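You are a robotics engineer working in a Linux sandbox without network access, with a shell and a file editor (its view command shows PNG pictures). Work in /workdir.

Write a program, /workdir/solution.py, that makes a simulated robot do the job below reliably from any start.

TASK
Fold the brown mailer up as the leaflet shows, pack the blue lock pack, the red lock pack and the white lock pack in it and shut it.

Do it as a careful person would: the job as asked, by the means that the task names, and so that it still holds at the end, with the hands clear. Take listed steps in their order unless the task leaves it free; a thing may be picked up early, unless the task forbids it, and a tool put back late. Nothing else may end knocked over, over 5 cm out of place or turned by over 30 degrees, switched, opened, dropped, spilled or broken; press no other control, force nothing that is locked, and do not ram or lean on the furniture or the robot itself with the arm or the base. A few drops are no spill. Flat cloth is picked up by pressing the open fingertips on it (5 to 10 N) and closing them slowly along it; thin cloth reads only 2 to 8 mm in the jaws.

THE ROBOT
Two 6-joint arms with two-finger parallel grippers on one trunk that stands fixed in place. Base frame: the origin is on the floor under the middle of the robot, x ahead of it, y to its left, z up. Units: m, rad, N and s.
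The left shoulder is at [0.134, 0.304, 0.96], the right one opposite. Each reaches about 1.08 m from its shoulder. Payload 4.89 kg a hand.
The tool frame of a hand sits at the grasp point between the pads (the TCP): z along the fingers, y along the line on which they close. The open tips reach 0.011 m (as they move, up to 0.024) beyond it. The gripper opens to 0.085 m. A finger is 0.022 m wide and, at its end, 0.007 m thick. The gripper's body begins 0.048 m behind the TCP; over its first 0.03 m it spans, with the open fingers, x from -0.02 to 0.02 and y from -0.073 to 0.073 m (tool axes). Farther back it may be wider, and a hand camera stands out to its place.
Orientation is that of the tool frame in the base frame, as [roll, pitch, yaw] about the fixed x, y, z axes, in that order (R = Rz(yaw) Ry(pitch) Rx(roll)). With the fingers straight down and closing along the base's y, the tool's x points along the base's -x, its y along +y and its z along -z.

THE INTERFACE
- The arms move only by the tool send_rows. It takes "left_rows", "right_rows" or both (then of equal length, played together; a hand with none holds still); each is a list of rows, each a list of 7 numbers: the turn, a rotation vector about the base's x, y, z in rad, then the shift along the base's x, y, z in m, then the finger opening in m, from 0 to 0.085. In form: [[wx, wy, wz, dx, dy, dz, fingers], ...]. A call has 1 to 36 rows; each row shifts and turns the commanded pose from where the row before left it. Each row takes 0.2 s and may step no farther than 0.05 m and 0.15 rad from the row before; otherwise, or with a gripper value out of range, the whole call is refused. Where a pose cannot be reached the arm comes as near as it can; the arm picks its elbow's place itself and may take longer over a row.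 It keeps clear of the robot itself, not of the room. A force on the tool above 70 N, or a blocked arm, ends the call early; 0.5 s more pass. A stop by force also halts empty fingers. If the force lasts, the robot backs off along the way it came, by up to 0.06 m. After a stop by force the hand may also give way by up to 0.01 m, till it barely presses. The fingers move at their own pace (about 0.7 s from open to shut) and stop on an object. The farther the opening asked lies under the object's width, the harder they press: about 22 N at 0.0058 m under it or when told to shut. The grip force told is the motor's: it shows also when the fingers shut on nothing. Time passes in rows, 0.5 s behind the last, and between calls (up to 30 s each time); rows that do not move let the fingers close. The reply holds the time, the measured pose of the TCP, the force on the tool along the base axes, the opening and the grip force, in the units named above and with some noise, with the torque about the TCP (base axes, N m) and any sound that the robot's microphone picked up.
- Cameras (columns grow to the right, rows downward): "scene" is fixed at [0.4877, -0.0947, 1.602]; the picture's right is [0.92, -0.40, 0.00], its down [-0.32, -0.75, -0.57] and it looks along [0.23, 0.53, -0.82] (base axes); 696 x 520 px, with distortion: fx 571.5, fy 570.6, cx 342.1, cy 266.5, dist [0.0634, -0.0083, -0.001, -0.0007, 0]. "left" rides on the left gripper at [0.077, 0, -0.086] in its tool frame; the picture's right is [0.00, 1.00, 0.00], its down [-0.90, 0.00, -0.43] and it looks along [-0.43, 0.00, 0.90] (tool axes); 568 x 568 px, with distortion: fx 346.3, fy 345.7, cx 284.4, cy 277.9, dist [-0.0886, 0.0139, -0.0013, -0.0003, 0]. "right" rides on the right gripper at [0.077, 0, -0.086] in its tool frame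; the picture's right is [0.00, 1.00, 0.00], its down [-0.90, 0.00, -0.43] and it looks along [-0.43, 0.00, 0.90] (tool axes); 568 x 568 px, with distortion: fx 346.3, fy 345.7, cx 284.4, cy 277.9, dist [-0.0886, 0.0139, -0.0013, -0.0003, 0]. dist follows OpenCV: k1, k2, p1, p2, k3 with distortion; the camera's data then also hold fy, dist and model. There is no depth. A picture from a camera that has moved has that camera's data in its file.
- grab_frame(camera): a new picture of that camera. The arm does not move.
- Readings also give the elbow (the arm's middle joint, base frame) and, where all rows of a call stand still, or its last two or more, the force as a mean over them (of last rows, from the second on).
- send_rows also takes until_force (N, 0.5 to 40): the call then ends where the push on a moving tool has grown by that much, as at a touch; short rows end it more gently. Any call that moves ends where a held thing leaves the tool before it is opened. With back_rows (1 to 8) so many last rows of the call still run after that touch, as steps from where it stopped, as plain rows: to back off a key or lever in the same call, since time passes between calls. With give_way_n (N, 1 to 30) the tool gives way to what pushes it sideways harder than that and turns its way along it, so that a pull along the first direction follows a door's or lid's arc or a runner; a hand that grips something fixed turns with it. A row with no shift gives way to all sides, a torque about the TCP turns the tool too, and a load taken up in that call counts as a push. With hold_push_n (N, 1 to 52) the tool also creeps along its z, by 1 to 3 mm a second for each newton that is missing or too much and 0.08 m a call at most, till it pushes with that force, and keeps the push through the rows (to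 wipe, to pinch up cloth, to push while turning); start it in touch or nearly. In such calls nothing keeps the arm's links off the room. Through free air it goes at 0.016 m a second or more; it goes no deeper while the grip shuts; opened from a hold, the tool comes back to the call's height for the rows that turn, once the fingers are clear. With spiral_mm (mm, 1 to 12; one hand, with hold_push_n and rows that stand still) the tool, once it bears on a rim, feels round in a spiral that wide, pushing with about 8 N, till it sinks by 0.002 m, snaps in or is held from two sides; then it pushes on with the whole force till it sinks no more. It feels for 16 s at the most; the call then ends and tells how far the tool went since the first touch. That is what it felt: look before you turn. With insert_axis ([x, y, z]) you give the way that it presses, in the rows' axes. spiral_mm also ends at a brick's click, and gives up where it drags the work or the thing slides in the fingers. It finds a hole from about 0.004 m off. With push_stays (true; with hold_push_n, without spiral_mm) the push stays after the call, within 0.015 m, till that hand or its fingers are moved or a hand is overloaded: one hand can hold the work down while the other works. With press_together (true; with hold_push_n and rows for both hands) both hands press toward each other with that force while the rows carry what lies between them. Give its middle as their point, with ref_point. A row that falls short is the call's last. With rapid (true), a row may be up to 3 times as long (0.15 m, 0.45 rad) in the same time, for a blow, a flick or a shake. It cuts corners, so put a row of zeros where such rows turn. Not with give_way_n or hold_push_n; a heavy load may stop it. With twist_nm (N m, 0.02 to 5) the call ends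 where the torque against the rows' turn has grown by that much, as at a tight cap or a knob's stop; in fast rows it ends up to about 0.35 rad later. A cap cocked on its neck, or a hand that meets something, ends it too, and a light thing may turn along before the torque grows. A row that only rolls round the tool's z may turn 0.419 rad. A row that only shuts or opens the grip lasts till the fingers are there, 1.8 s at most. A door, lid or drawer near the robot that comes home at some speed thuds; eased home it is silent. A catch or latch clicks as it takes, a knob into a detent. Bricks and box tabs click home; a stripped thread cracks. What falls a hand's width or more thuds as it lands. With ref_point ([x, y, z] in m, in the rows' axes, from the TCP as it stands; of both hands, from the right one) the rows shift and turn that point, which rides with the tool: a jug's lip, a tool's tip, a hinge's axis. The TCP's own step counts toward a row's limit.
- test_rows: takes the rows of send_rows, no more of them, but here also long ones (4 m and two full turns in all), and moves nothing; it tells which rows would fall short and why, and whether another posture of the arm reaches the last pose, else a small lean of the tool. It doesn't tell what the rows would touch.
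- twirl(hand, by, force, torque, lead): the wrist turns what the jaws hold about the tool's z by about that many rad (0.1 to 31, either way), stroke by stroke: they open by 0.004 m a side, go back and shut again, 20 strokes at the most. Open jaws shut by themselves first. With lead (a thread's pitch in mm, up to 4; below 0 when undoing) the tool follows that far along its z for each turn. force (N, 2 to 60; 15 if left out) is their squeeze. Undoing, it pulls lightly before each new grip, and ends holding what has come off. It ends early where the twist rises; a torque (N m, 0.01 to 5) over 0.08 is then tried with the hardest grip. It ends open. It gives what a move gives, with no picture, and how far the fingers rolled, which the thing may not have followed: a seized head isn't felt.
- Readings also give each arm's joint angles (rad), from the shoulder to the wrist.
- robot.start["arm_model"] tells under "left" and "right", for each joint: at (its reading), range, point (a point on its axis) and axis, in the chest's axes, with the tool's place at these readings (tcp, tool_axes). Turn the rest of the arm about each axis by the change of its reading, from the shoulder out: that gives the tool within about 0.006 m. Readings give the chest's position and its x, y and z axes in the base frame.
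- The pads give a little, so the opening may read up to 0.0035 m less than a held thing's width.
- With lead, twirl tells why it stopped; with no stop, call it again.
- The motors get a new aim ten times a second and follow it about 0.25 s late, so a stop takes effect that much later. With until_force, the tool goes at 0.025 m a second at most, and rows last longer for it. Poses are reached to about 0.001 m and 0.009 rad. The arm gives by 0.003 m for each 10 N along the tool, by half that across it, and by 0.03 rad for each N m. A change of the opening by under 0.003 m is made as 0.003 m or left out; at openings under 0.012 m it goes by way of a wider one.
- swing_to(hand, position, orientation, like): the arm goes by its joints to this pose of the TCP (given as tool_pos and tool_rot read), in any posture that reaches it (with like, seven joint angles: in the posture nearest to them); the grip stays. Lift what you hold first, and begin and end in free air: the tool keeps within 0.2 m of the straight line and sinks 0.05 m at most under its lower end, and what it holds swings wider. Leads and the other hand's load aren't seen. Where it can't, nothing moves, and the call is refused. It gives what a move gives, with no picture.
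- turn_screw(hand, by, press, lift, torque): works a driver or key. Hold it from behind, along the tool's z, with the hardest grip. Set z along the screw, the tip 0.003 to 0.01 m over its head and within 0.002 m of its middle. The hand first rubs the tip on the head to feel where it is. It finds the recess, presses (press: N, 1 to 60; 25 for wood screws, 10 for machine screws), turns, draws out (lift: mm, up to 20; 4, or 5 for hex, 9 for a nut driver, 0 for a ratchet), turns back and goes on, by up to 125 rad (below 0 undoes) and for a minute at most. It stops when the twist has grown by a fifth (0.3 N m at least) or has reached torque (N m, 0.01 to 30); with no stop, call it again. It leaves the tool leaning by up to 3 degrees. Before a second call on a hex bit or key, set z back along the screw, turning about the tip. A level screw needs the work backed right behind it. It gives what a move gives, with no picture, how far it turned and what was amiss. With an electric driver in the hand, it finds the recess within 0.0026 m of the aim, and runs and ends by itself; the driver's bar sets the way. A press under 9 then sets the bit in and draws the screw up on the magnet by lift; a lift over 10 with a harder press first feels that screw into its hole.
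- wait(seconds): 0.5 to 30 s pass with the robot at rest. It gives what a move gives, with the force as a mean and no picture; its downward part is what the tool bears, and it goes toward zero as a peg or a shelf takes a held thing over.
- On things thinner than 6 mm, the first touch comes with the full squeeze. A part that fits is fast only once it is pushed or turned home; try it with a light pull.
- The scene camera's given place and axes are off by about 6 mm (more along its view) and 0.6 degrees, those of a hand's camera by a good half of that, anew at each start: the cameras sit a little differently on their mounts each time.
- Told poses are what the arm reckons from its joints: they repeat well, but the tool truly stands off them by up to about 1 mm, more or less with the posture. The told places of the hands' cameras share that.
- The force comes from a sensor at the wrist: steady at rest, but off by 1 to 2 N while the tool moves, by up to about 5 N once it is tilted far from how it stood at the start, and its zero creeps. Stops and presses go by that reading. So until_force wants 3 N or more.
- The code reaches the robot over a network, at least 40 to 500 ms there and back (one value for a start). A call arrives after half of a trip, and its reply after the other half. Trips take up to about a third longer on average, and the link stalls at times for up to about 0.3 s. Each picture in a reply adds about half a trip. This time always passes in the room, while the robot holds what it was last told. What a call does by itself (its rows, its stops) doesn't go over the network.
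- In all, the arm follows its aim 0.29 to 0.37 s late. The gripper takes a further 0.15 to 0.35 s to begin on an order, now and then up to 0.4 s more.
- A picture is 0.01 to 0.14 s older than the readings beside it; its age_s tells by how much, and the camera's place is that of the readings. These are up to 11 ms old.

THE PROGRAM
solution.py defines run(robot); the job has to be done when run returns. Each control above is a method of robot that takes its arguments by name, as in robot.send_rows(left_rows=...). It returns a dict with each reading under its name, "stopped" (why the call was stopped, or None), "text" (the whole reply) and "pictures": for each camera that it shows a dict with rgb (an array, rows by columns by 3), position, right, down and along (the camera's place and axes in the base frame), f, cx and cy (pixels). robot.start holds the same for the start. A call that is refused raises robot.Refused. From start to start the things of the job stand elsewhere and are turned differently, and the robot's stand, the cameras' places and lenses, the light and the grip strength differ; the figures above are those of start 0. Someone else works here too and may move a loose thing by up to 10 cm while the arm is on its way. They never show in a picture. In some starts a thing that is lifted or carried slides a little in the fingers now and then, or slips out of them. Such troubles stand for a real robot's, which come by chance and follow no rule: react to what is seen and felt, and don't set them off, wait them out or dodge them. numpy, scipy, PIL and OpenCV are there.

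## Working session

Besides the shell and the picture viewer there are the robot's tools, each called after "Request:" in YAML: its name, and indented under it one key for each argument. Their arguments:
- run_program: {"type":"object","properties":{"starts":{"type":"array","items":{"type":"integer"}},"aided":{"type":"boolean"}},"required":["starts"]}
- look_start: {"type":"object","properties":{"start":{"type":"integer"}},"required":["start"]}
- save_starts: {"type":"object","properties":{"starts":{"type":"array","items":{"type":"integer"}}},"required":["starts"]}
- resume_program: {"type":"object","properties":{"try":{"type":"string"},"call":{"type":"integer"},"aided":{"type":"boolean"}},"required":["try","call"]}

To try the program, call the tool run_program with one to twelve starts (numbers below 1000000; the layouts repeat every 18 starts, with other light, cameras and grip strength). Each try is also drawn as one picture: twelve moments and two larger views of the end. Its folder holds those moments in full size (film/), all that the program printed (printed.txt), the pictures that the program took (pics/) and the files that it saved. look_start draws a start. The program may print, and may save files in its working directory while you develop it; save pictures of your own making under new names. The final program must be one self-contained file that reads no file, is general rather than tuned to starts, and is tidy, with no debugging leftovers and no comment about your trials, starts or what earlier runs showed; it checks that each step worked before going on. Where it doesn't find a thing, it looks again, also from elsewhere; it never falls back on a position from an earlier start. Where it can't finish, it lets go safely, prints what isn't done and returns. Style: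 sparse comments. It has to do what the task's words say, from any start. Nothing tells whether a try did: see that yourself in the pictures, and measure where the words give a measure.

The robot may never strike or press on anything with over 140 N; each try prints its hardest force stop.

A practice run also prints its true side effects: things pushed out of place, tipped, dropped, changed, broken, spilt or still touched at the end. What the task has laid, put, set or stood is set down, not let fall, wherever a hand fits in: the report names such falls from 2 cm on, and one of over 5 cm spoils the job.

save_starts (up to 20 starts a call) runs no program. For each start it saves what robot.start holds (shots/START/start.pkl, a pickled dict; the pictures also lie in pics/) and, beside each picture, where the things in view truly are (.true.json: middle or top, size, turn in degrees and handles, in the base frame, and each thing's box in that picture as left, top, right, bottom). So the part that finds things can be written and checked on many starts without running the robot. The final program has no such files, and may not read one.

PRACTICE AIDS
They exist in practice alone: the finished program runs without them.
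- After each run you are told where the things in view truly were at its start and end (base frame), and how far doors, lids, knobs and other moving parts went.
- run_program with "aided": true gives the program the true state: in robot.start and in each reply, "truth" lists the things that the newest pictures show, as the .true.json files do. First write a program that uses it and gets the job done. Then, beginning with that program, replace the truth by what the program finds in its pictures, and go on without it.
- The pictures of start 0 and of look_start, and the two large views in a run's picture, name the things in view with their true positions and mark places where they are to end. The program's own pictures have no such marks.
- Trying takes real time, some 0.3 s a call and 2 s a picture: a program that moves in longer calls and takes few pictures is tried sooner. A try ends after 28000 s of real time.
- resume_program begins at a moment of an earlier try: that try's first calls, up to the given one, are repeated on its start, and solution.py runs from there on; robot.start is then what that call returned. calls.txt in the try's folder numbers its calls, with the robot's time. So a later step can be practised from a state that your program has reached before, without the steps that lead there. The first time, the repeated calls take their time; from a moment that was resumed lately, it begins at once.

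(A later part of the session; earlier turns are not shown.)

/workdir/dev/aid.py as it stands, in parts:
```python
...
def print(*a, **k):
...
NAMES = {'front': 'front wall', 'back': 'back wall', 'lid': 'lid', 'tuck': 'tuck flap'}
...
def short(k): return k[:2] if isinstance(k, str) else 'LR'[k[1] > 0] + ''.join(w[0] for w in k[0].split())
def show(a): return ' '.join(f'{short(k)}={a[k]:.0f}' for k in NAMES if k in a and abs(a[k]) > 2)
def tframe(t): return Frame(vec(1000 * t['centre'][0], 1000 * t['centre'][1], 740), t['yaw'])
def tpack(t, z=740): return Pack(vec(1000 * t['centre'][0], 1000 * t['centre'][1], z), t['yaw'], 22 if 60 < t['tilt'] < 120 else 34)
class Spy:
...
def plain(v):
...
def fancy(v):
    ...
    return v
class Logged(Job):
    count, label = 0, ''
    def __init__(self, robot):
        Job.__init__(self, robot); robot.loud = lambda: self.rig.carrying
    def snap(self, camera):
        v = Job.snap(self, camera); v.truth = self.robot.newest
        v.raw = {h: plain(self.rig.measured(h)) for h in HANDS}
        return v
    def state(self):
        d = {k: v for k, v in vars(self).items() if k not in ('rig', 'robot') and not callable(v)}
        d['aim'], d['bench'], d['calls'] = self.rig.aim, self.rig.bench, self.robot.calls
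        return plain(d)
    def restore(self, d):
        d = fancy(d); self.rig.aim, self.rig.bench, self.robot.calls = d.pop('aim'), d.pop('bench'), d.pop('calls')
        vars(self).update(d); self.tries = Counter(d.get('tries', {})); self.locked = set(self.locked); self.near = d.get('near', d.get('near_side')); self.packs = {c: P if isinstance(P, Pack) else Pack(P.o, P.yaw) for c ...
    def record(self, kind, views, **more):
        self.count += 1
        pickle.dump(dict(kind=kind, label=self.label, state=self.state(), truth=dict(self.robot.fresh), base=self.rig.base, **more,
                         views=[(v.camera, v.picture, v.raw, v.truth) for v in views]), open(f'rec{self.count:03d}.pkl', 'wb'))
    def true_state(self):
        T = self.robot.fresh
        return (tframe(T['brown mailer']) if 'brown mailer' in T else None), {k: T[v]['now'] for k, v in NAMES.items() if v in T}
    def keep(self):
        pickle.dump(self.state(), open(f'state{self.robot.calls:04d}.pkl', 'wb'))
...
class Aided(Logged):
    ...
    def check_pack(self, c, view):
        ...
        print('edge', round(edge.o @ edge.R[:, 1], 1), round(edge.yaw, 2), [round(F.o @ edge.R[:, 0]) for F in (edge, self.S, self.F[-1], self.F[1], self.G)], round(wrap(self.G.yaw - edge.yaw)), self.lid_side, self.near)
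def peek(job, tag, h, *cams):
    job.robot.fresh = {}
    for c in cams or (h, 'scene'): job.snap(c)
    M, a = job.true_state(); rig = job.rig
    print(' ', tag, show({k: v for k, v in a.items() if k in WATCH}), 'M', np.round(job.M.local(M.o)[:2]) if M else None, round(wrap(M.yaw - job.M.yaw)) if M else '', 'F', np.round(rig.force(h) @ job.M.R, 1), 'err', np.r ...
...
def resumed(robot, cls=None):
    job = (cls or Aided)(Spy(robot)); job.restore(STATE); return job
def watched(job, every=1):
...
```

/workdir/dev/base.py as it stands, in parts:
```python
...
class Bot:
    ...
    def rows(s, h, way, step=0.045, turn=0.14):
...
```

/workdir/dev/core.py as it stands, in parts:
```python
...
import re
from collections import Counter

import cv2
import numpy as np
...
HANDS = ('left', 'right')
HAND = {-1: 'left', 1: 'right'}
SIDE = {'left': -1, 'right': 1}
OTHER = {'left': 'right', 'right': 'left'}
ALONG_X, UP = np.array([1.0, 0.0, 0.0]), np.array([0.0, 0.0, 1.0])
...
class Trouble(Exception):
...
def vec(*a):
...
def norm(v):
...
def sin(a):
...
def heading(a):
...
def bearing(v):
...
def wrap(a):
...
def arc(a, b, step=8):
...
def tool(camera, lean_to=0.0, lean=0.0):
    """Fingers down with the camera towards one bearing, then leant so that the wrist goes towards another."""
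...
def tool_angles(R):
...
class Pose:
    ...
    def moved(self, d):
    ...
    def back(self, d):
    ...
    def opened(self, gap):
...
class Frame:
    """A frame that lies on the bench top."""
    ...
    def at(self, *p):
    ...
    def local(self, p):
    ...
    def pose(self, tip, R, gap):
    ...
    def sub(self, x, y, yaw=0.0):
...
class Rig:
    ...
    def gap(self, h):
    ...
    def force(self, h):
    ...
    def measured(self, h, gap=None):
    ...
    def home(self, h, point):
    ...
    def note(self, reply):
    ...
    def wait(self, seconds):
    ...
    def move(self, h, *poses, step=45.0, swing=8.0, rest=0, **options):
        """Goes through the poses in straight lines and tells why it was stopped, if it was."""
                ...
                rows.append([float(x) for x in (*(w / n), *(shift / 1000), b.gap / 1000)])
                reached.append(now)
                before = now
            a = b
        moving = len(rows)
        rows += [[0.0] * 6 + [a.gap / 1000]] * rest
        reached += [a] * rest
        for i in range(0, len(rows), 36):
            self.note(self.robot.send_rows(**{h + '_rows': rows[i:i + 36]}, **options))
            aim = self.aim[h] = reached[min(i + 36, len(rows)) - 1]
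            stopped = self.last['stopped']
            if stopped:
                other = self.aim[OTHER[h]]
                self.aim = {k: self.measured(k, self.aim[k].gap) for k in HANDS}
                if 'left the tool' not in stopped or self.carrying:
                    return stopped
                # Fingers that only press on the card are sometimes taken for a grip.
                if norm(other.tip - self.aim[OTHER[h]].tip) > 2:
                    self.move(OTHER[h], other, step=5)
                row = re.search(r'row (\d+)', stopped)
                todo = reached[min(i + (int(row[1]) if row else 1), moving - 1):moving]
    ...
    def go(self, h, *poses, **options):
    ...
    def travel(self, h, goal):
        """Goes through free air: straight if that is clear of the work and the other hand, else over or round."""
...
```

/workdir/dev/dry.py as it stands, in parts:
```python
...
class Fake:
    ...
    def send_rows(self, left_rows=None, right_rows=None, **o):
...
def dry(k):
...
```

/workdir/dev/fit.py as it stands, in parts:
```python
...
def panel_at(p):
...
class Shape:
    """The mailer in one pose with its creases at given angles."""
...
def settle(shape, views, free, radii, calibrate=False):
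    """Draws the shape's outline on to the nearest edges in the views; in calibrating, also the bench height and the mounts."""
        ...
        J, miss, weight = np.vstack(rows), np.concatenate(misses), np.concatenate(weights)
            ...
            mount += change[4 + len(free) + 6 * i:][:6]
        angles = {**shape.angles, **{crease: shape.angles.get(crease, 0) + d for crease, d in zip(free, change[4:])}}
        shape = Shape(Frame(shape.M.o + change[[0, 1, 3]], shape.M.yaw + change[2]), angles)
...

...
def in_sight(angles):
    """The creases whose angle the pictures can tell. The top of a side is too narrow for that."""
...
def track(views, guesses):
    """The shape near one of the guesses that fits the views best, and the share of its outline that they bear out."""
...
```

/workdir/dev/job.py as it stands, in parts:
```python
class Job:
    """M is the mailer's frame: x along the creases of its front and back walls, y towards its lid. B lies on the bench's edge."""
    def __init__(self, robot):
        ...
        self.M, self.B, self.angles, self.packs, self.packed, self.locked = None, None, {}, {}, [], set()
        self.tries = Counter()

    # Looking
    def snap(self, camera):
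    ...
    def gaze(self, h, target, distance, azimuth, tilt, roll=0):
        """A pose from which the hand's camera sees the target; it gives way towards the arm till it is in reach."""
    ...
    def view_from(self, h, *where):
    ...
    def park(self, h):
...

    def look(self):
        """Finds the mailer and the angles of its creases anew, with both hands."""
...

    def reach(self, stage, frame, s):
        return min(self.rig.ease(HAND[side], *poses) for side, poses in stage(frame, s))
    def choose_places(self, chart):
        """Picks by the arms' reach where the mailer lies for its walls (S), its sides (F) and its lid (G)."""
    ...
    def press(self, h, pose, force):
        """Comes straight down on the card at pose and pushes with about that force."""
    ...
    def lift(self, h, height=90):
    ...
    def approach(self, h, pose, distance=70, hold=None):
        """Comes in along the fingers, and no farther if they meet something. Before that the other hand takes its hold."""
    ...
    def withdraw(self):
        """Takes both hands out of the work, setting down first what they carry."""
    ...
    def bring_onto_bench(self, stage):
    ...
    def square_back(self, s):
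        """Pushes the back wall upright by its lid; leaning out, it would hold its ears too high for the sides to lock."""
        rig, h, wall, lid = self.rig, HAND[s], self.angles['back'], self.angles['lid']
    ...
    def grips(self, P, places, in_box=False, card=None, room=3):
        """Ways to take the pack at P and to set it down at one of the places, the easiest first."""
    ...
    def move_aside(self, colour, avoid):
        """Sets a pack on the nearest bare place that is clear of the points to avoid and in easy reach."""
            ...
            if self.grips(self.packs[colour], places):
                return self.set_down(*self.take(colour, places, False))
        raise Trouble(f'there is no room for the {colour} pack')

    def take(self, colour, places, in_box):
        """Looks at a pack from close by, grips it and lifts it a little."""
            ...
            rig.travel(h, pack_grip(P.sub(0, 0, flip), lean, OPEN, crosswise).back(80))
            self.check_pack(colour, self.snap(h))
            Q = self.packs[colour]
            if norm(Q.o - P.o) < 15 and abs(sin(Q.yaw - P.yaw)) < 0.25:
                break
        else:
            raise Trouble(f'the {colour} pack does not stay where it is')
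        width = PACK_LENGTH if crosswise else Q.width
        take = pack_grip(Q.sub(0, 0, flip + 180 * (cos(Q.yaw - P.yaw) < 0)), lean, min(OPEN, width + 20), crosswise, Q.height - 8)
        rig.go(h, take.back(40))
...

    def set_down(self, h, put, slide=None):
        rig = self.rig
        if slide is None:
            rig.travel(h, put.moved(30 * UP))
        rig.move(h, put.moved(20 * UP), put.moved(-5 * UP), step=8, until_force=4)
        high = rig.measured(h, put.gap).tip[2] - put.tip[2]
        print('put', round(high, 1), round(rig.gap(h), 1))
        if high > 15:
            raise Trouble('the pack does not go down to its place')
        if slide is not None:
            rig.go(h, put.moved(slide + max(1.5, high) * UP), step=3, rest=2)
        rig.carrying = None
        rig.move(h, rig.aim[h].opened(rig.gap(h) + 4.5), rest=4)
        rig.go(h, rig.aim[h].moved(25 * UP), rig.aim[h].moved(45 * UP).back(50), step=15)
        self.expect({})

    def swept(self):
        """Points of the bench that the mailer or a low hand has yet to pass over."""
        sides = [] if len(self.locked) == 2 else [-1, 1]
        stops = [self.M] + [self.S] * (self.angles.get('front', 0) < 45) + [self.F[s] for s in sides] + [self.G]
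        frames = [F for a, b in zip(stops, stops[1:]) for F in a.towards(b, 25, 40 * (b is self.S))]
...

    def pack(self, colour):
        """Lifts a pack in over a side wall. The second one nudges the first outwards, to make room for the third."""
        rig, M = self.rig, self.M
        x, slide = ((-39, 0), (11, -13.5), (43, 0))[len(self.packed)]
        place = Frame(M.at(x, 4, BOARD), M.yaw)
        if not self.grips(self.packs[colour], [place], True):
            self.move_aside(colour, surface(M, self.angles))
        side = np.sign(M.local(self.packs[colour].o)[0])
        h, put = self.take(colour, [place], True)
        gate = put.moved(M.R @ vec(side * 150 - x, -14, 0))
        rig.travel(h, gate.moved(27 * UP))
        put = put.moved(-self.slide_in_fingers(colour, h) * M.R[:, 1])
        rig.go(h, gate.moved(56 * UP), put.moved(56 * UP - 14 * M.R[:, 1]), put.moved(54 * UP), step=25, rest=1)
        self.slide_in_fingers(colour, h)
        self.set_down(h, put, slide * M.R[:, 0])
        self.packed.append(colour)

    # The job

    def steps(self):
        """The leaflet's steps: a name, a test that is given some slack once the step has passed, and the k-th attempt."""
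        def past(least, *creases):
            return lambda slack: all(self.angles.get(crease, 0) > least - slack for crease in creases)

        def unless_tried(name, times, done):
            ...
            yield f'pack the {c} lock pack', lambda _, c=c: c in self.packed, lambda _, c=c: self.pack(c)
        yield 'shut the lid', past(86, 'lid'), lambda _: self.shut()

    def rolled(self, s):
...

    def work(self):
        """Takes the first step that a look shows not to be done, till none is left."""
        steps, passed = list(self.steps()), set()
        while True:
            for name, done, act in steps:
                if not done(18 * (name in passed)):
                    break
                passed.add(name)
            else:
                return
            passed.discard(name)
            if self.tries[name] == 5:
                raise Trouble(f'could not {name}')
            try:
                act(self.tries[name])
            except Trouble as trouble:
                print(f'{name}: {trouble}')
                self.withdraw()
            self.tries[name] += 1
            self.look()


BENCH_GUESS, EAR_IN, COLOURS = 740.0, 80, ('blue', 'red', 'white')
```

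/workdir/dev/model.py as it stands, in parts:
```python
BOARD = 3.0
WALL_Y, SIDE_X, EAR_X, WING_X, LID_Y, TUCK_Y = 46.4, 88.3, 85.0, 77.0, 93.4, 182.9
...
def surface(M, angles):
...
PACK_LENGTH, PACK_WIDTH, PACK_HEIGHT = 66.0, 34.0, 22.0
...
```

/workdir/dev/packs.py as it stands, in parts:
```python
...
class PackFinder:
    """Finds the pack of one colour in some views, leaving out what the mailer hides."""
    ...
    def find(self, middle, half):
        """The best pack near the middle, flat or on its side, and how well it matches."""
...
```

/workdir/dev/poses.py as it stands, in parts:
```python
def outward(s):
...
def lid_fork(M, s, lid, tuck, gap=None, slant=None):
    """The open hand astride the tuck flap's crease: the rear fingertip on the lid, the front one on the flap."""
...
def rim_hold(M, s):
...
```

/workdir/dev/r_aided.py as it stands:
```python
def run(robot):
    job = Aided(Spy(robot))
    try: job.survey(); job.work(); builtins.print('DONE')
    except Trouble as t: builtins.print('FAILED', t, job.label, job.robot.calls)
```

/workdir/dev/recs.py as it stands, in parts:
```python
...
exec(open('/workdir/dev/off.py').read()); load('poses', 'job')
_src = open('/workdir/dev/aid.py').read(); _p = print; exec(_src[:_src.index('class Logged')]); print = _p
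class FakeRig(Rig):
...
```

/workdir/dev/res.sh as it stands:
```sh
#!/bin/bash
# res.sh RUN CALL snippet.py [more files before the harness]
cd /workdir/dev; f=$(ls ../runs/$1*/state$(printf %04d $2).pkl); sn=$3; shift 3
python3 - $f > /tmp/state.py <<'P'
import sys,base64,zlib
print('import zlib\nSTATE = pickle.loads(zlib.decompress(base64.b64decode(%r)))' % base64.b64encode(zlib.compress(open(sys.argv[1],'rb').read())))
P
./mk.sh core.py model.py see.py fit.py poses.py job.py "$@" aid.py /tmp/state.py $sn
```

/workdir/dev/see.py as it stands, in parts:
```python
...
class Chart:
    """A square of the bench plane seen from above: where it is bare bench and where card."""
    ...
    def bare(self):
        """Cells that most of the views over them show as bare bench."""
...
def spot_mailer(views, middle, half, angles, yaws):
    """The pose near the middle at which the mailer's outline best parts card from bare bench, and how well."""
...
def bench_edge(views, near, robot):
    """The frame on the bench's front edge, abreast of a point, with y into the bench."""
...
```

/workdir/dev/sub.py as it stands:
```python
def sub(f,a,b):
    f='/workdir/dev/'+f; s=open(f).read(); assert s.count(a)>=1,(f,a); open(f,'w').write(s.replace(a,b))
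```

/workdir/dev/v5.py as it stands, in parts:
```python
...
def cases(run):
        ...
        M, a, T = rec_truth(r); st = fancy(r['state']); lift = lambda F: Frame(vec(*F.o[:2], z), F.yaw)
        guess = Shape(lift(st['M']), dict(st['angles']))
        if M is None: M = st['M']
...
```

```bash
cd /workdir/dev; cp job.py job_aided.py; python3 - <<'E'
from sub import sub
s = open('job.py').read()
a, b = s.index('    def look(self):'), s.index('    def reach(self, stage')
s = s[:a] + '''    def overviews(self, point):
        """Views from above, first over a point and then to both sides of it."""
        for shift in (0, 260, -260):
            target = point + shift * heading(self.B.yaw if self.B else bearing(point) - 90)
            for h in sorted(HANDS, key=lambda h: norm(self.rig.base[h] - target)):
                self.park(OTHER[h])
                with suppress(Trouble):
                    yield self.view_from(h, target, 400, self.rig.home(h, target), 10)
                    break

    def find_mailer(self, forms):
        """Searches the whole bench for the mailer, folded in one of these ways."""
        for h in HANDS:
            self.park(h)
        scene = self.snap('scene')
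        middle = scene.eye + scene.told[2] * (self.rig.bench - scene.eye[2]) / scene.told[2, 2]
        views, best = [], (0.0, None, None)
        for view in itertools.chain([scene], self.overviews(self.B.at(0, 100) if self.B else middle)):
            views.append(view)
            for some, angles in itertools.product((views[-1:], views), forms):
                best = max(best, (*spot_mailer(some, middle, 480, angles, range(0, 360, 8)), angles), key=lambda found: found[0])
            if best[0] > 0.66:
                break
        if best[0] < 0.4:
            raise Trouble('the mailer was not found')
        return Shape(*best[1:])

    def look(self):
        """Finds the mailer, the angles of its creases and the packs anew."""
        guesses = [Shape(self.M, dict(self.angles)), self.seen]
        for spread, tilt in ((52, 40), (30, 30), (65, 45), (52, 40)):
            target, distance = guesses[0].M.at(0, 45, 25), 390 if self.angles.get('front', 0) < 45 else 330
            for h in sorted(HANDS, key=lambda h: norm(self.rig.aim[h].tip - target)):
                self.rig.travel(h, self.gaze(h, target, distance, self.B.yaw - 90 + spread * SIDE[h], tilt))
            views = [self.snap(h) for h in HANDS]
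            shape, quality = track(views, guesses)
            if quality > GOOD_FIT:
                break
            forms = [guess.angles for guess in guesses[:2]]
            guesses = [shape] + guesses[:2] if quality > 0.45 else [self.find_mailer(forms)] + guesses[:2]
        else:
            raise Trouble('the mailer cannot be made out')
        self.seen, self.M, self.angles = shape, shape.M, dict(shape.angles)
        self.locked = {s for s in self.locked if self.rolled(s)}
        if self.angles['lid'] < 25:
            self.follow_packs(views)
        self.expect({})

    def confirm(self):
        """Checks that the mailer lies where the hands take it to be."""
        shape, views = Shape(self.M, self.angles), [self.snap(h) for h in HANDS]
        if settle(shape, views, [], (5, 3, 2))[1] < 0.3:
            raise Trouble('the mailer has moved')

    def expect(self, angles, M=None):
        self.angles.update(angles)
        self.M = M or self.M
        packs = [P.at(0, y, P.height) for P in self.packs.values() for y in (-20, 0, 20)]
        self.rig.keep_off = np.vstack([surface(self.M, self.angles)] + packs)

    def finder(self, colour, views):
        return PackFinder(views, colour, Shape(self.M, self.angles), self.B)

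    def sight_pack(self, colour, views, middle, half):
        score, P = self.finder(colour, views).find(middle, half)
        if score > 0.47:
            P.o[2] = self.rig.bench + BOARD * (panel_at(self.M.local(P.o)) == 0)
            self.packs[colour] = P
        return score > 0.47

    def seek_pack(self, colour, views):
        """Finds a pack in these views, else in new ones."""
        last = self.packs[colour].o if colour in self.packs else self.B.at(0, 200)
        last = vec(*last[:2], self.rig.bench)
        if not self.sight_pack(colour, views, last, 150) and not self.sight_pack(colour, views, self.B.at(0, 200), 480):
            for view in itertools.chain(self.overviews(last), self.overviews(self.B.at(0, 260))):
                if self.sight_pack(colour, [view], self.B.at(0, 200), 480):
                    return
            raise Trouble(f'the {colour} pack was not found')

    def follow_packs(self, views):
        """Notes which packs lie in their places in the tray, and seeks those that were handled or are seen to be gone."""
        for colour in COLOURS:
            if colour in self.packed or colour == self.handled:
                if not (colour in self.packed and self.sight_pack(colour, views, self.M.at(0, 4, BOARD), 60)):
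                    self.seek_pack(colour, views)
            else:
                seen, likeness = self.finder(colour, views).top(self.packs[colour])
                if seen > 0.9 and likeness < 0.15:
                    self.seek_pack(colour, views)
        self.packed, self.handled = list(itertools.takewhile(self.in_place, COLOURS)), None

    def in_place(self, colour):
        P = self.packs[colour]
        x, y, _ = self.M.local(P.o)
        return len(self.locked) + self.angles['tuck'] > 20 and -66 < x < dict(zip(COLOURS, (-18, 9, 66)))[colour] and abs(y) < 17 and abs(sin(P.yaw - self.M.yaw)) < 0.35

    def calibrate(self):
        """Finds the flat blank from all round, and with it the bench's height and how the hand cameras sit."""
        rig = self.rig
        for _ in range(3):
            M, views = self.find_mailer([{}]).M, []
            target = M.at(0, 50)
            for h in HANDS:
                self.mounts[h][:] = 0
                for distance, side, tilt, roll in ((400, -55, 28, -25), (340, 0, 38, 80), (400, 55, 28, 25), (430, 0, 8, 0)):
                    views.append(self.view_from(h, target, distance, rig.home(h, target) + side, tilt, roll))
                self.park(h)
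            _, M = max((spot_mailer(views, M.o + rise * UP, 60, {}, M.yaw + np.arange(-12, 13, 3)) for rise in range(-45, 46, 15)), key=lambda found: found[0])
            self.seen, quality = settle(Shape(M, {}), views, [], (20, 14, 8, 5, 3, 2, 2), calibrate=True)
            if quality > 0.78:
                self.M, rig.bench = self.seen.M, self.seen.M.o[2]
                return views
        raise Trouble('the flat mailer cannot be made out')

    def survey(self):
        """Finds the blank, the bench's edge and the packs."""
        rig, views = self.rig, self.calibrate()
        edge = bench_edge(views, self.M.o, vec(0, 0, rig.bench)) or bench_edge(views + list(self.overviews(self.M.o)), self.M.o, vec(0, 0, rig.bench))
        if edge is None:
            raise Trouble("the bench's edge was not found")
        for h in HANDS:
            target = edge.at(SIDE[h] * 270, 170)
            views.append(self.view_from(h, target, 430, rig.home(h, target), 8))
            self.park(h)
        self.B = bench_edge([v for v in views if edge.local(v.eye)[1] > -10] or views, self.M.o, vec(0, 0, rig.bench)) or edge
        for colour in COLOURS:
            if not self.sight_pack(colour, views, self.B.at(0, 200), 480):
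                self.seek_pack(colour, views[-2:])
        chart = Chart(views, self.B, 560, 4.0)
        room = cv2.distanceTransform(chart.bare().astype(np.uint8), cv2.DIST_L2, 5) * chart.cell
        self.spots = chart.points[::3, ::3][room[::3, ::3] > 48]
        self.choose_places(chart)
        self.expect({})

''' + s[b:]
open('job.py', 'w').write(s)
sub('job.py', "        self.tries = Counter()\n", "        self.seen, self.handled, self.tries = None, None, Counter()\n")
sub('core.py', "from collections import Counter\n", "from collections import Counter\nfrom contextlib import suppress\n")
sub('job.py', """            self.check_pack(colour, self.snap(h))
            Q = self.packs[colour]
            if norm(Q.o - P.o) < 15 and abs(sin(Q.yaw - P.yaw)) < 0.25:
                break
""", """            self.handled, view = colour, self.snap(h)
            if not self.sight_pack(colour, [view], P.o, 45):
                self.seek_pack(colour, [view])
                self.expect({})
            elif norm(self.packs[colour].o - P.o) < 15 and abs(sin(self.packs[colour].yaw - P.yaw)) < 0.25:
                break
""")
sub('job.py', "        width = PACK_LENGTH if crosswise else Q.width\n", "        Q = self.packs[colour]\n        width = PACK_LENGTH if crosswise else Q.width\n")
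E
sleep 420; cat v5.out
```

```text
multiprocessing.pool.RemoteTraceback: 
"""
Traceback (most recent call last):
  File "/workdir/dev/v5.py", line 19, in one
    t = time.time(); S, q = track(V, G); t = time.time() - t
                            ~~~~~^^^^^^
  File "<string>", line 190, in track
  File "<string>", line 173, in refold
  File "<string>", line 156, in crease_trials
  File "<string>", line 163, in in_sight
TypeError: can't multiply sequence by non-int of type 'numpy.bool'
"""

The above exception was the direct cause of the following exception:

Traceback (most recent call last):
  File "/workdir/dev/v5.py", line 25, in <module>
    with Pool(2) as p: R = sum(p.map(one, runs, 1), [])
                               ~~~~~^^^^^^^^^^^^^^
TypeError: can't multiply sequence by non-int of type 'numpy.bool'

real	0m38.066s
user	0m59.528s
sys	0m0.975s
```

```bash
cd /workdir/dev; python3 - <<'E'
from sub import sub
sub('fit.py', "{crease: shape.angles.get(crease, 0) + d for crease, d in zip(free, change[4:])}", "{crease: float(shape.angles.get(crease, 0) + d) for crease, d in zip(free, change[4:])}")
sub('v5.py', "guess = Shape(lift(st['M']), dict(st['angles']))", "guess = Shape(lift(st['M']), {k: float(v) for k, v in st['angles'].items()})")
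E
export OMP_NUM_THREADS=1 OPENBLAS_NUM_THREADS=1; (time python3 v5.py 03 04) > v5.out 2>&1 &
python3 - <<'E'
from sub import sub
s = open('job.py').read()
a, b = s.index('    def set_down(self'), s.index('    def swept(self')
s = s[:a] + '''    def set_down(self, h, put, slide=None):
        """Lowers the pack till it touches and lets go; keeps it if it stops well above its place."""
        rig = self.rig
        if slide is None:
            rig.travel(h, put.moved(30 * UP))
        rig.move(h, put.moved(20 * UP), put.moved(-5 * UP), step=8, until_force=4)
        high = rig.measured(h, put.gap).tip[2] - put.tip[2]
        if rig.gap(h) < put.gap + 2:
            raise Trouble('the pack has slipped from the fingers')
        if high > 14:
            return False
        if slide is not None:
            rig.go(h, put.moved(slide + max(1.5, high) * UP), step=3, rest=2)
        rig.carrying = None
        rig.move(h, rig.aim[h].opened(rig.gap(h) + 4.5), rest=4)
        rig.go(h, rig.aim[h].moved(25 * UP), rig.aim[h].moved(45 * UP).back(50), step=15)
        self.expect({})
        return True

''' + s[b:]
a, b = s.index('    def pack(self, colour)'), s.index('    # The job')
s = s[:a] + '''    def pack(self, colour):
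        """Lifts a pack in over a side wall. The second one nudges the first outwards, to make room for the third."""
        rig, M = self.rig, self.M
        x = max([(-39, 11, 43)[len(self.packed)]] + [M.local(self.packs[c].o)[0] + 45 for c in self.packed])
        slide = -2.5 - x if len(self.packed) == 1 else 0
        place = Frame(M.at(x, 4, BOARD), M.yaw)
        if not self.grips(self.packs[colour], [place], True):
            return self.move_aside(colour, surface(M, self.angles))
        h, put = self.take(colour, [place], True)
        start = M.local(rig.aim[h].tip)
        gate = put.moved(M.R @ vec(np.sign(start[0]) * 150 - x, -14, 0))
        hop = [gate.moved(56 * UP), put.moved(56 * UP - 14 * M.R[:, 1]), put.moved(54 * UP)]
        if abs(start[0]) > SIDE_X or abs(start[1]) > WALL_Y:
            rig.travel(h, gate.moved(27 * UP))
            rig.go(h, *hop, step=25, rest=1)
        else:
            rig.go(h, rig.aim[h].moved(26 * UP), hop[-1], step=15, rest=1)
        if self.set_down(h, put, slide * M.R[:, 0]):
            self.packed.append(colour)
        else:
            rig.go(h, *hop[::-1], gate.moved(27 * UP), step=25)
            raise Trouble('the pack does not go down to its place')

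''' + s[b:]
open('job.py', 'w').write(s)
sub('job.py', "                return self.set_down(*self.take(colour, places, False))\n", """                if self.set_down(*self.take(colour, places, False)):
                    return
                break
""")
sub('job.py', '"""Pushes the back wall upright by its lid; leaning out, it would hold its ears too high for the sides to lock."""', '"""Pushes a back wall that leans out upright, by its lid."""')
E
sed -n '/def shut/,/# Packs/p' job.py
```

```text
    def shut(self):
        """Swings the lid over with the tuck flap pinched inwards, so that the flap goes in behind the front wall."""
        rig, s = self.rig, self.near
        self.bring_onto_bench(shut_reach)
        M, h, start = self.M, HAND[s], self.angles['back'] + self.angles['lid'] - 100
        self.park(h)
        self.press(OTHER[h], rim_hold(M, -s), 30)
        self.approach(h, lid_fork(M, s, start, 0, 72, 62 - start), 55)
        rig.go(h, *[lid_fork(M, s, a, 0, 72, np.interp(a, [start, 45], [62 - start, 26])) for a in arc(start, 45)], rest=2)
        rig.go(h, *[lid_fork(M, s, 45, 0, gap, 26) for gap in arc(72, 46, 4.5)], rest=2)
        rig.go(h, *[lid_fork(M, s, 45, a) for a in np.repeat([58, 75, 88, 98, 110], 2)])
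        for pinch in (122, 129):
            rig.go(h, *[lid_fork(M, s, a, pinch) for a in (45, 45, 50, 54)], step=8, rest=3)
            if not rig.move(h, *[lid_fork(M, s, a, pinch) for a in arc(54, 72, 3)], until_force=7):
                break
            rig.go(h, lid_fork(M, s, 45, pinch), step=8)
        else:
            raise Trouble('the tuck flap does not go in')
        gap, slant = rig.aim[h].gap, 90 - 72 + tool_angles(rig.aim[h].R)[2]
        rig.go(h, *[lid_fork(M, s, np.interp(a, [0, slant], [84, 72]), pinch, gap, a) for a in arc(slant, 0, 6)], rest=2)
        rig.go(h, M.pose(vec(0, -20, 55), tool(outward(s)), gap), step=4, rest=3)
        zero = rig.force(h)[2]
        for z in (50, 47, 44, 42):
            rig.go(h, M.pose(vec(0, -20, z), tool(outward(s)), gap), step=3, rest=3)
            if rig.force(h)[2] - zero > 7:
                break
        rig.wait(4)
        self.expect({'lid': 91, 'tuck': 89, 'back': 91})
        self.lift(h)
        self.park(h)
        self.lift(OTHER[h])

    # Packs
```

```bash
cd /workdir/dev; python3 - <<'E'
from sub import sub
s = open('job.py').read()
a, b = s.index('    def shut(self):'), s.index('    # Packs')
s = s[:a] + '''    def swing_lid(self, s):
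        """Swings the lid over with the tuck flap pinched inwards, so that the flap goes in behind the front wall."""
        rig, M, h, start = self.rig, self.M, HAND[s], min(40, self.angles['back'] + self.angles['lid'] - 100)
        self.approach(h, lid_fork(M, s, start, 0, 72, 62 - start), 55)
        rig.go(h, *[lid_fork(M, s, a, 0, 72, np.interp(a, [start, 45], [62 - start, 26])) for a in arc(start, 45)], rest=2)
        rig.go(h, *[lid_fork(M, s, 45, 0, gap, 26) for gap in arc(72, 46, 4.5)], rest=2)
        rig.go(h, *[lid_fork(M, s, 45, a) for a in np.repeat([58, 75, 88, 98, 110], 2)])
        for pinch in (122, 129):
            rig.go(h, *[lid_fork(M, s, a, pinch) for a in (45, 45, 50, 54)], step=8, rest=3)
            if not rig.move(h, *[lid_fork(M, s, a, pinch) for a in arc(54, 72, 3)], until_force=7):
                break
            rig.go(h, lid_fork(M, s, 45, pinch), step=8)
        else:
            raise Trouble('the tuck flap does not go in')
        gap, slant = rig.aim[h].gap, 90 - 72 + tool_angles(rig.aim[h].R)[2]
        rig.go(h, *[lid_fork(M, s, np.interp(a, [0, slant], [84, 72]), pinch, gap, a) for a in arc(slant, 0, 6)], rest=2)

    def shut(self):
        """Brings the tuck flap in, unless it is in already, and presses the lid home."""
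        rig, s = self.rig, self.near
        self.bring_onto_bench(shut_reach)
        M, h = self.M, HAND[s]
        self.park(h)
        self.press(OTHER[h], rim_hold(M, -s), 30)
        if self.angles['lid'] > 62:
            rig.travel(h, M.pose(vec(0, -20, 110), tool(outward(s)), 24))
        else:
            self.swing_lid(s)
        gap = rig.aim[h].gap
        rig.go(h, M.pose(vec(0, -20, 55), tool(outward(s)), gap), step=4, rest=3)
        zero = rig.force(h)[2]
        for z in (50, 47, 44, 42):
            rig.go(h, M.pose(vec(0, -20, z), tool(outward(s)), gap), step=3, rest=3)
            if rig.force(h)[2] - zero > 7:
                break
        rig.wait(4)
        self.expect({'lid': 91, 'tuck': 89, 'back': 90})
        self.lift(h)
        self.park(h)
        self.lift(OTHER[h])

''' + s[b:]
a, b = s.index('    def work(self):'), s.index('BENCH_GUESS, EAR_IN')
s = s[:a] + '''    def work(self):
        """Takes the first step that a look shows not to be done, till none is left."""
        steps = list(self.steps())
        while True:
            for name, done, act in steps:
                if not done(18 * (name in self.passed)):
                    break
                self.passed.add(name)
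            else:
                return
            self.passed.discard(name)
            if self.tries[name] == 5:
                raise Trouble(f'could not {name}')
            try:
                act(self.tries[name])
            except Trouble as trouble:
                print(f'{name}: {trouble}')
                self.withdraw()
            self.tries[name] += 1
            try:
                self.look()
            except Trouble as trouble:
                print(f'looking again: {trouble}')
                self.withdraw()
                self.look()


''' + s[b:]
open('job.py', 'w').write(s)
sub('job.py', "        self.seen, self.handled, self.tries = None, None, Counter()\n", "        self.seen, self.handled, self.passed, self.tries = None, None, set(), Counter()\n")
sub('job.py', "        return len(self.locked) + self.angles['tuck'] > 20 and -66 < x", "        return self.rolled(-1) and self.rolled(1) and -66 < x")
sub('job.py', "yield 'shut the lid', past(86, 'lid'), lambda _: self.shut()", "yield 'shut the lid', lambda _: self.angles.get('back', 0) + self.angles.get('lid', 0) > 176, lambda _: self.shut()")
sub('core.py', """            self.note(self.robot.send_rows(**{h + '_rows': rows[i:i + 36]}, **options))
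""", """            try:
                self.note(self.robot.send_rows(**{h + '_rows': rows[i:i + 36]}, **options))
            except self.robot.Refused as refusal:
                return f'refused: {refusal}'
""")
open('main.py', 'w').write('''

def run(robot):
    job = Job(robot)
    try:
        job.survey()
        job.work()
        print('The mailer is folded, packed and shut.')
    except Trouble as trouble:
        job.withdraw()
        print(f'Stopped: {trouble}. Not done:', ', '.join(name for name, _, _ in job.steps() if name not in job.passed))
''')
# harness
s = open('aid.py').read()
a, b = s.index('class Logged(Job):'), s.index('def peek(job')
s = s[:a] + '''_track, _settle, QUAL = track, settle, []
def track(views, guesses):
    S, q = _track(views, guesses); QUAL.append(round(q, 2)); return S, q
def settle(*a, **k):
    S, q = _settle(*a, **k); settle.q = q; return S, q
class Logged(Job):
    count, label, shown, snaps = 0, '', {}, []
    def __init__(self, robot):
        Job.__init__(self, robot); robot.loud = lambda: self.rig.carrying
    def snap(self, camera):
        v = Job.snap(self, camera); v.truth = self.robot.newest
        v.raw = {h: plain(self.rig.measured(h)) for h in HANDS}; self.snaps = self.snaps + [v]
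        return v
    def state(self):
        d = {k: v for k, v in vars(self).items() if k not in ('rig', 'robot', 'snaps', 'seen') and not callable(v)}
        d['aim'], d['bench'], d['calls'] = self.rig.aim, self.rig.bench, self.robot.calls
        return plain(d)
    def restore(self, d):
        d = fancy(d); self.rig.aim, self.rig.bench, self.robot.calls = d.pop('aim'), d.pop('bench'), d.pop('calls')
        vars(self).update(d); self.tries = Counter(d.get('tries', {})); self.locked, self.passed = set(self.locked), set(self.passed); self.seen = Shape(self.M, dict(self.angles)); self.expect({})
    def record(self, kind, views, state=None, **more):
        self.count += 1
        pickle.dump(dict(kind=kind, label=self.label, state=state or self.state(), truth=dict(self.robot.fresh), base=self.rig.base, **more,
                         views=[(v.camera, v.picture, v.raw, v.truth) for v in views]), open(f'rec{self.count:03d}.pkl', 'wb'))
    def true_state(self):
        T = self.robot.fresh
        return (tframe(T['brown mailer']) if 'brown mailer' in T else None), {k: T[v]['now'] for k, v in NAMES.items() if v in T}
    def keep(self):
        pickle.dump(self.state(), open(f'state{self.robot.calls:04d}.pkl', 'wb'))
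    def calibrate(self):
        self.snaps = []
        try: return Job.calibrate(self)
        finally:
            self.record('first', self.snaps[:1]); self.record('calibrate', self.snaps[-8:]); M = self.true_state()[0]
            print('calibrate', len(self.snaps), round(settle.q, 2), round(self.rig.bench, 1), M and self.M and np.round(M.local(self.M.o)[:2], 1))
    def survey(self):
        Job.survey(self); self.record('packs', self.snaps[-10:]); self.keep()
    def look(self):
        before, M0, self.snaps, self.robot.fresh, QUAL[:] = self.state(), self.M, [], {}, []
        try: Job.look(self)
        finally: self.record('follow', self.snaps, before)
        M, a = self.true_state(); d = M0.local(self.M.o); new = {k: v for k, v in self.angles.items() if abs(v - self.shown.get(k, 0)) > 4}; self.shown = {**self.shown, **new}
        line = f"[{self.robot.calls} t={self.rig.last['time']:.0f} r{self.count}] {self.label}: B{np.round(self.B.local(self.M.o)[:2])} {wrap(self.M.yaw - self.B.yaw):.0f} off({d[0]:.0f},{d[1]:.0f},{wrap(self.M.yaw - M0.yaw):.0f}) q{QUAL} {show(new)}"
        if M and (norm((M.o - self.M.o)[:2]) > 2.2 or abs(wrap(M.yaw - self.M.yaw)) > 1.2): line += f' POSE ERR {np.round(M.local(self.M.o)[:2], 1)} {wrap(self.M.yaw - M.yaw):.1f}'
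        e = {k: self.angles.get(k, 0) - v for k, v in a.items()}
        for k in in_sight(self.angles):
            if k in e and abs(e[k] + (e.get(('top', k[1]), 0) if k[0] == 'inner' else 0)) > (3.5 if k in ('front', 'back', 'lid') else 7): line += f' ERR {short(k)}={a[k]:.0f}{e[k]:+.0f}'
        if self.label.startswith('pack'): line += ' ' + ' '.join(f'{c[0]}{np.round(self.M.local(self.packs[c].o)[:2])}' for c in self.packed)
        if self.label.startswith('shut'): line += ' true ' + show({k: v for k, v in a.items() if k in ('lid', 'tuck', 'back')})
        print(line); self.keep()
    def confirm(self):
        self.snaps = []
        try: Job.confirm(self)
        finally:
            if settle.q < .55: print('   confirm', round(settle.q, 2)); self.record('confirm', self.snaps)
    def sight_pack(self, c, views, middle, half):
        old = self.packs.get(c); ok = Job.sight_pack(self, c, views, middle, half); P = self.packs.get(c); t = [v.truth[c + ' lock pack'] for v in views if c + ' lock pack' in v.truth]
        if not ok: print(f'   [{self.robot.calls}] {c} not sighted within {half} in {len(views)} views'); self.record('pack', views, colour=c)
        elif t and (norm((tpack(t[-1]).o - P.o)[:2]) > 4.5 or tpack(t[-1]).width != P.width): print(f'   [{self.robot.calls}] {c} PACK ERR', np.round(tpack(t[-1]).local(P.o)[:2]), P.width, t[-1]['tilt']); self.record('pack', views, colour=c)
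        elif old and norm(old.o - P.o) > 16 and half != 60: print(f'   [{self.robot.calls}] {c} found {norm(old.o - P.o):.0f} mm away')
        return ok
    def choose_places(self, chart):
        Job.choose_places(self, chart); edge = self.B
        print('edge', round(edge.o @ edge.R[:, 1], 1), round(edge.yaw, 2), [round(F.o @ edge.R[:, 0]) for F in (edge, self.S, self.F[-1], self.F[1], self.G)], round(wrap(self.G.yaw - edge.yaw)), self.lid_side, self.near)
def tagged(cls, name):
    f = getattr(cls, name)
    def g(self, *a):
        label = self.label = name + ''.join(f' {x}' for x in a if isinstance(x, (int, str)))
        try: return f(self, *a)
        finally: self.label = label
    setattr(cls, name, g)
for _n in 'drag carry fold_wall fold_ears square_back roll_side lock_side fold_wing fold_tuck shut pack move_aside'.split(): tagged(Logged, _n)
''' + s[b:]
s = s.replace("job = (cls or Aided)", "job = (cls or Logged)")
open('aid.py', 'w').write(s)
open('r_aided.py', 'w').write('''def run(robot):
    job = Logged(Spy(robot))
    try: job.survey(); job.work(); builtins.print('DONE')
    except Trouble as t: job.withdraw(); builtins.print('FAILED', t, job.label, job.robot.calls)
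''')
sub('res.sh', 'fit.py poses.py', 'fit.py packs.py poses.py')
sub('recs.py', "_src.index('class Logged')", "_src.index('_track, _settle')")
E
cat dry.py; sleep 400; cat v5.out
```

```text
exec(open('/workdir/dev/off.py').read()); load('poses', 'job')
class Fake:
    def __init__(self, k): self.start = start(k); self.s = dict(self.start); self.s['text'] = ''; self.t = 0; self.k = k
    def wait(self, seconds): self.t += seconds; return self.s
    def send_rows(self, left_rows=None, right_rows=None, **o):
        h, rows = ('left', left_rows) if left_rows else ('right', right_rows)
        R = Rotation.from_euler('xyz', self.s[h + '_tool_rot']); p = np.array(self.s[h + '_tool_pos'], float)
        for r in rows:
            assert norm(r[:3]) <= .15 and norm(r[3:6]) <= .05 and 0 <= r[6] <= .085, (STEP[0], r)
            R = Rotation.from_rotvec(r[:3]) * R; p = p + r[3:6]; self.t += max(.2, norm(r[3:6]) / .025 * ('until_force' in o))
            pose = Pose(1000 * p + R.as_matrix()[:, 2] * tip_length(1000 * r[6]), R.as_matrix(), 1000 * r[6]); rig = self.job.rig
            c, rr = rig.body(h, pose); c2, r2 = rig.body(OTHER[h], rig.aim[OTHER[h]])
            e, d = rig.ease(h, pose), (cdist(c, c2) - rr[:, None] - r2).min()
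            L = LOG.setdefault(STEP[0], [9, 999, '', 999, 999])
            if self.job.B: q = self.job.B.local(c); L[3] = min(L[3], (375 + .35 * q[:, 2] - q[:, 1] - rr).min()); far = np.arange(len(c)) > 7; L[4] = min(L[4], (q[:, 2] - rr)[far & (q[:, 1] + rr > 0)].min(initial=999))
            if e < L[0]: j = rig.joints(h, pose); L[0], L[2] = e, h[0] + str((self.job.B.local(pose.tip).round().tolist(), np.round(tool_angles(self.job.B.R.T @ pose.R)).tolist()) if j is None else j[0].round(1).tolist())
            L[1] = min(L[1], d)
        g = rows[-1][6]; self.t += .7
        if STEP[0].endswith('carry') and g == 0: g = .003
        self.s = {**self.s, h + '_tool_pos': p, h + '_tool_rot': R.as_euler('xyz'), h + '_finger_gap': g + (.006 if g in (.028, .06) else 0), 'stopped': None}
        return self.s
STEP, LOG = [''], {}
class Dry(Job):
    def snap(self, camera): return None
    def first_sight(self): return tframe(self.T['brown mailer'])
    def calibrate(self, v): pass
    def follow(self, v): self.expect({})
    def find_packs(self, v): self.packs = {c: Pack(tframe(self.T[c + ' lock pack']).o, self.T[c + ' lock pack']['yaw']) for c in COLOURS}
    def check_pack(self, c, v): pass
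    def confirm(self): pass
    def slide_in_fingers(self, c, h): return 0
    def press(self, h, pose, force):
        self.rig.travel(h, pose.moved(75 * UP)); self.rig.go(h, pose); self.rig.clicks += 1
def tag(name):
    f = getattr(Job, name)
    def g(self, *a):
        old = STEP[0]; STEP[0] = name + ''.join(str(x)[:2] for x in a[:1] if isinstance(x, (int, str))) if name not in ('look', 'carry', 'drag') else name
        try: return f(self, *a)
        finally: STEP[0] = old
    setattr(Dry, name, g)
for n in 'survey look drag carry fold_wall fold_ears roll_side lock_side fold_wing fold_tuck shut pack move_aside'.split(): tag(n)
_Chart = Chart
def dry(k):
    global bench_edge, Chart, print
    r = Fake(k); job = r.job = Dry(r); job.T = truth0(k); LOG.clear()
    a = -135 if k in (1, 11, 13, 14) else -90
    V = [View(r.start['pictures'][c], c, np.zeros(6), screens(job.rig)) for c in ('scene', 'left', 'right')]
    def bench_edge(v, near, robot):
        E = Frame(570 * heading(a + 90) + 740 * UP, a); return E.sub(E.local(near)[0], 0)
    Chart = lambda v, *x: _Chart(V, *x)
    class E0:
        eye = vec(1000, 0, 0)
    job.snap = lambda *x: E0
    import builtins; print = lambda *a, **k: None if a[0] == 'put' else builtins.print(*a)
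    try: job.survey(); job.work()
    except Trouble as t: builtins.print('TROUBLE', t)
    print = builtins.print
    print(k, f't={r.t:.0f} ', [round(F.o @ job.B.R[:, 0]) for F in (job.B, job.S, job.F[-1], job.F[1], job.G)], round(wrap(job.G.yaw-job.B.yaw)), job.lid_side, job.near, [n for n in LOG if 'aside' in n], ' '.join(f'{n}:{v[0]:.2f}{v[2] if v[0] < .05 else ""}/{v[1]:.0f}' + (f'/back{v[3]:.0f}' if v[3] < 30 else '') + (f'/low{v[4]:.0f}' if v[4] < (40 if 'wing' in n or 'tuck' in n else 5) else '') for n, v in LOG.items() if v[0] < .1 or v[1] < 5 or v[3] < 30 or v[4] < (40 if 'wing' in n or 'tuck' in n else 5)))
    return job
if __name__ == '__main__':
    for k in map(int, sys.argv[1:]): dry(k)
```

```bash
cd /workdir/dev
sleep 200; cat v5.out; ps aux | grep v5.py | head -3
```

```text
(no output)
```

```bash
cd /workdir/dev; ./mk.sh core.py model.py see.py fit.py packs.py poses.py job.py aid.py r_aided.py; python3 -m pyflakes ../solution.py 2>&1 | head
```

```text
python3.13: No module named pyflakes
```

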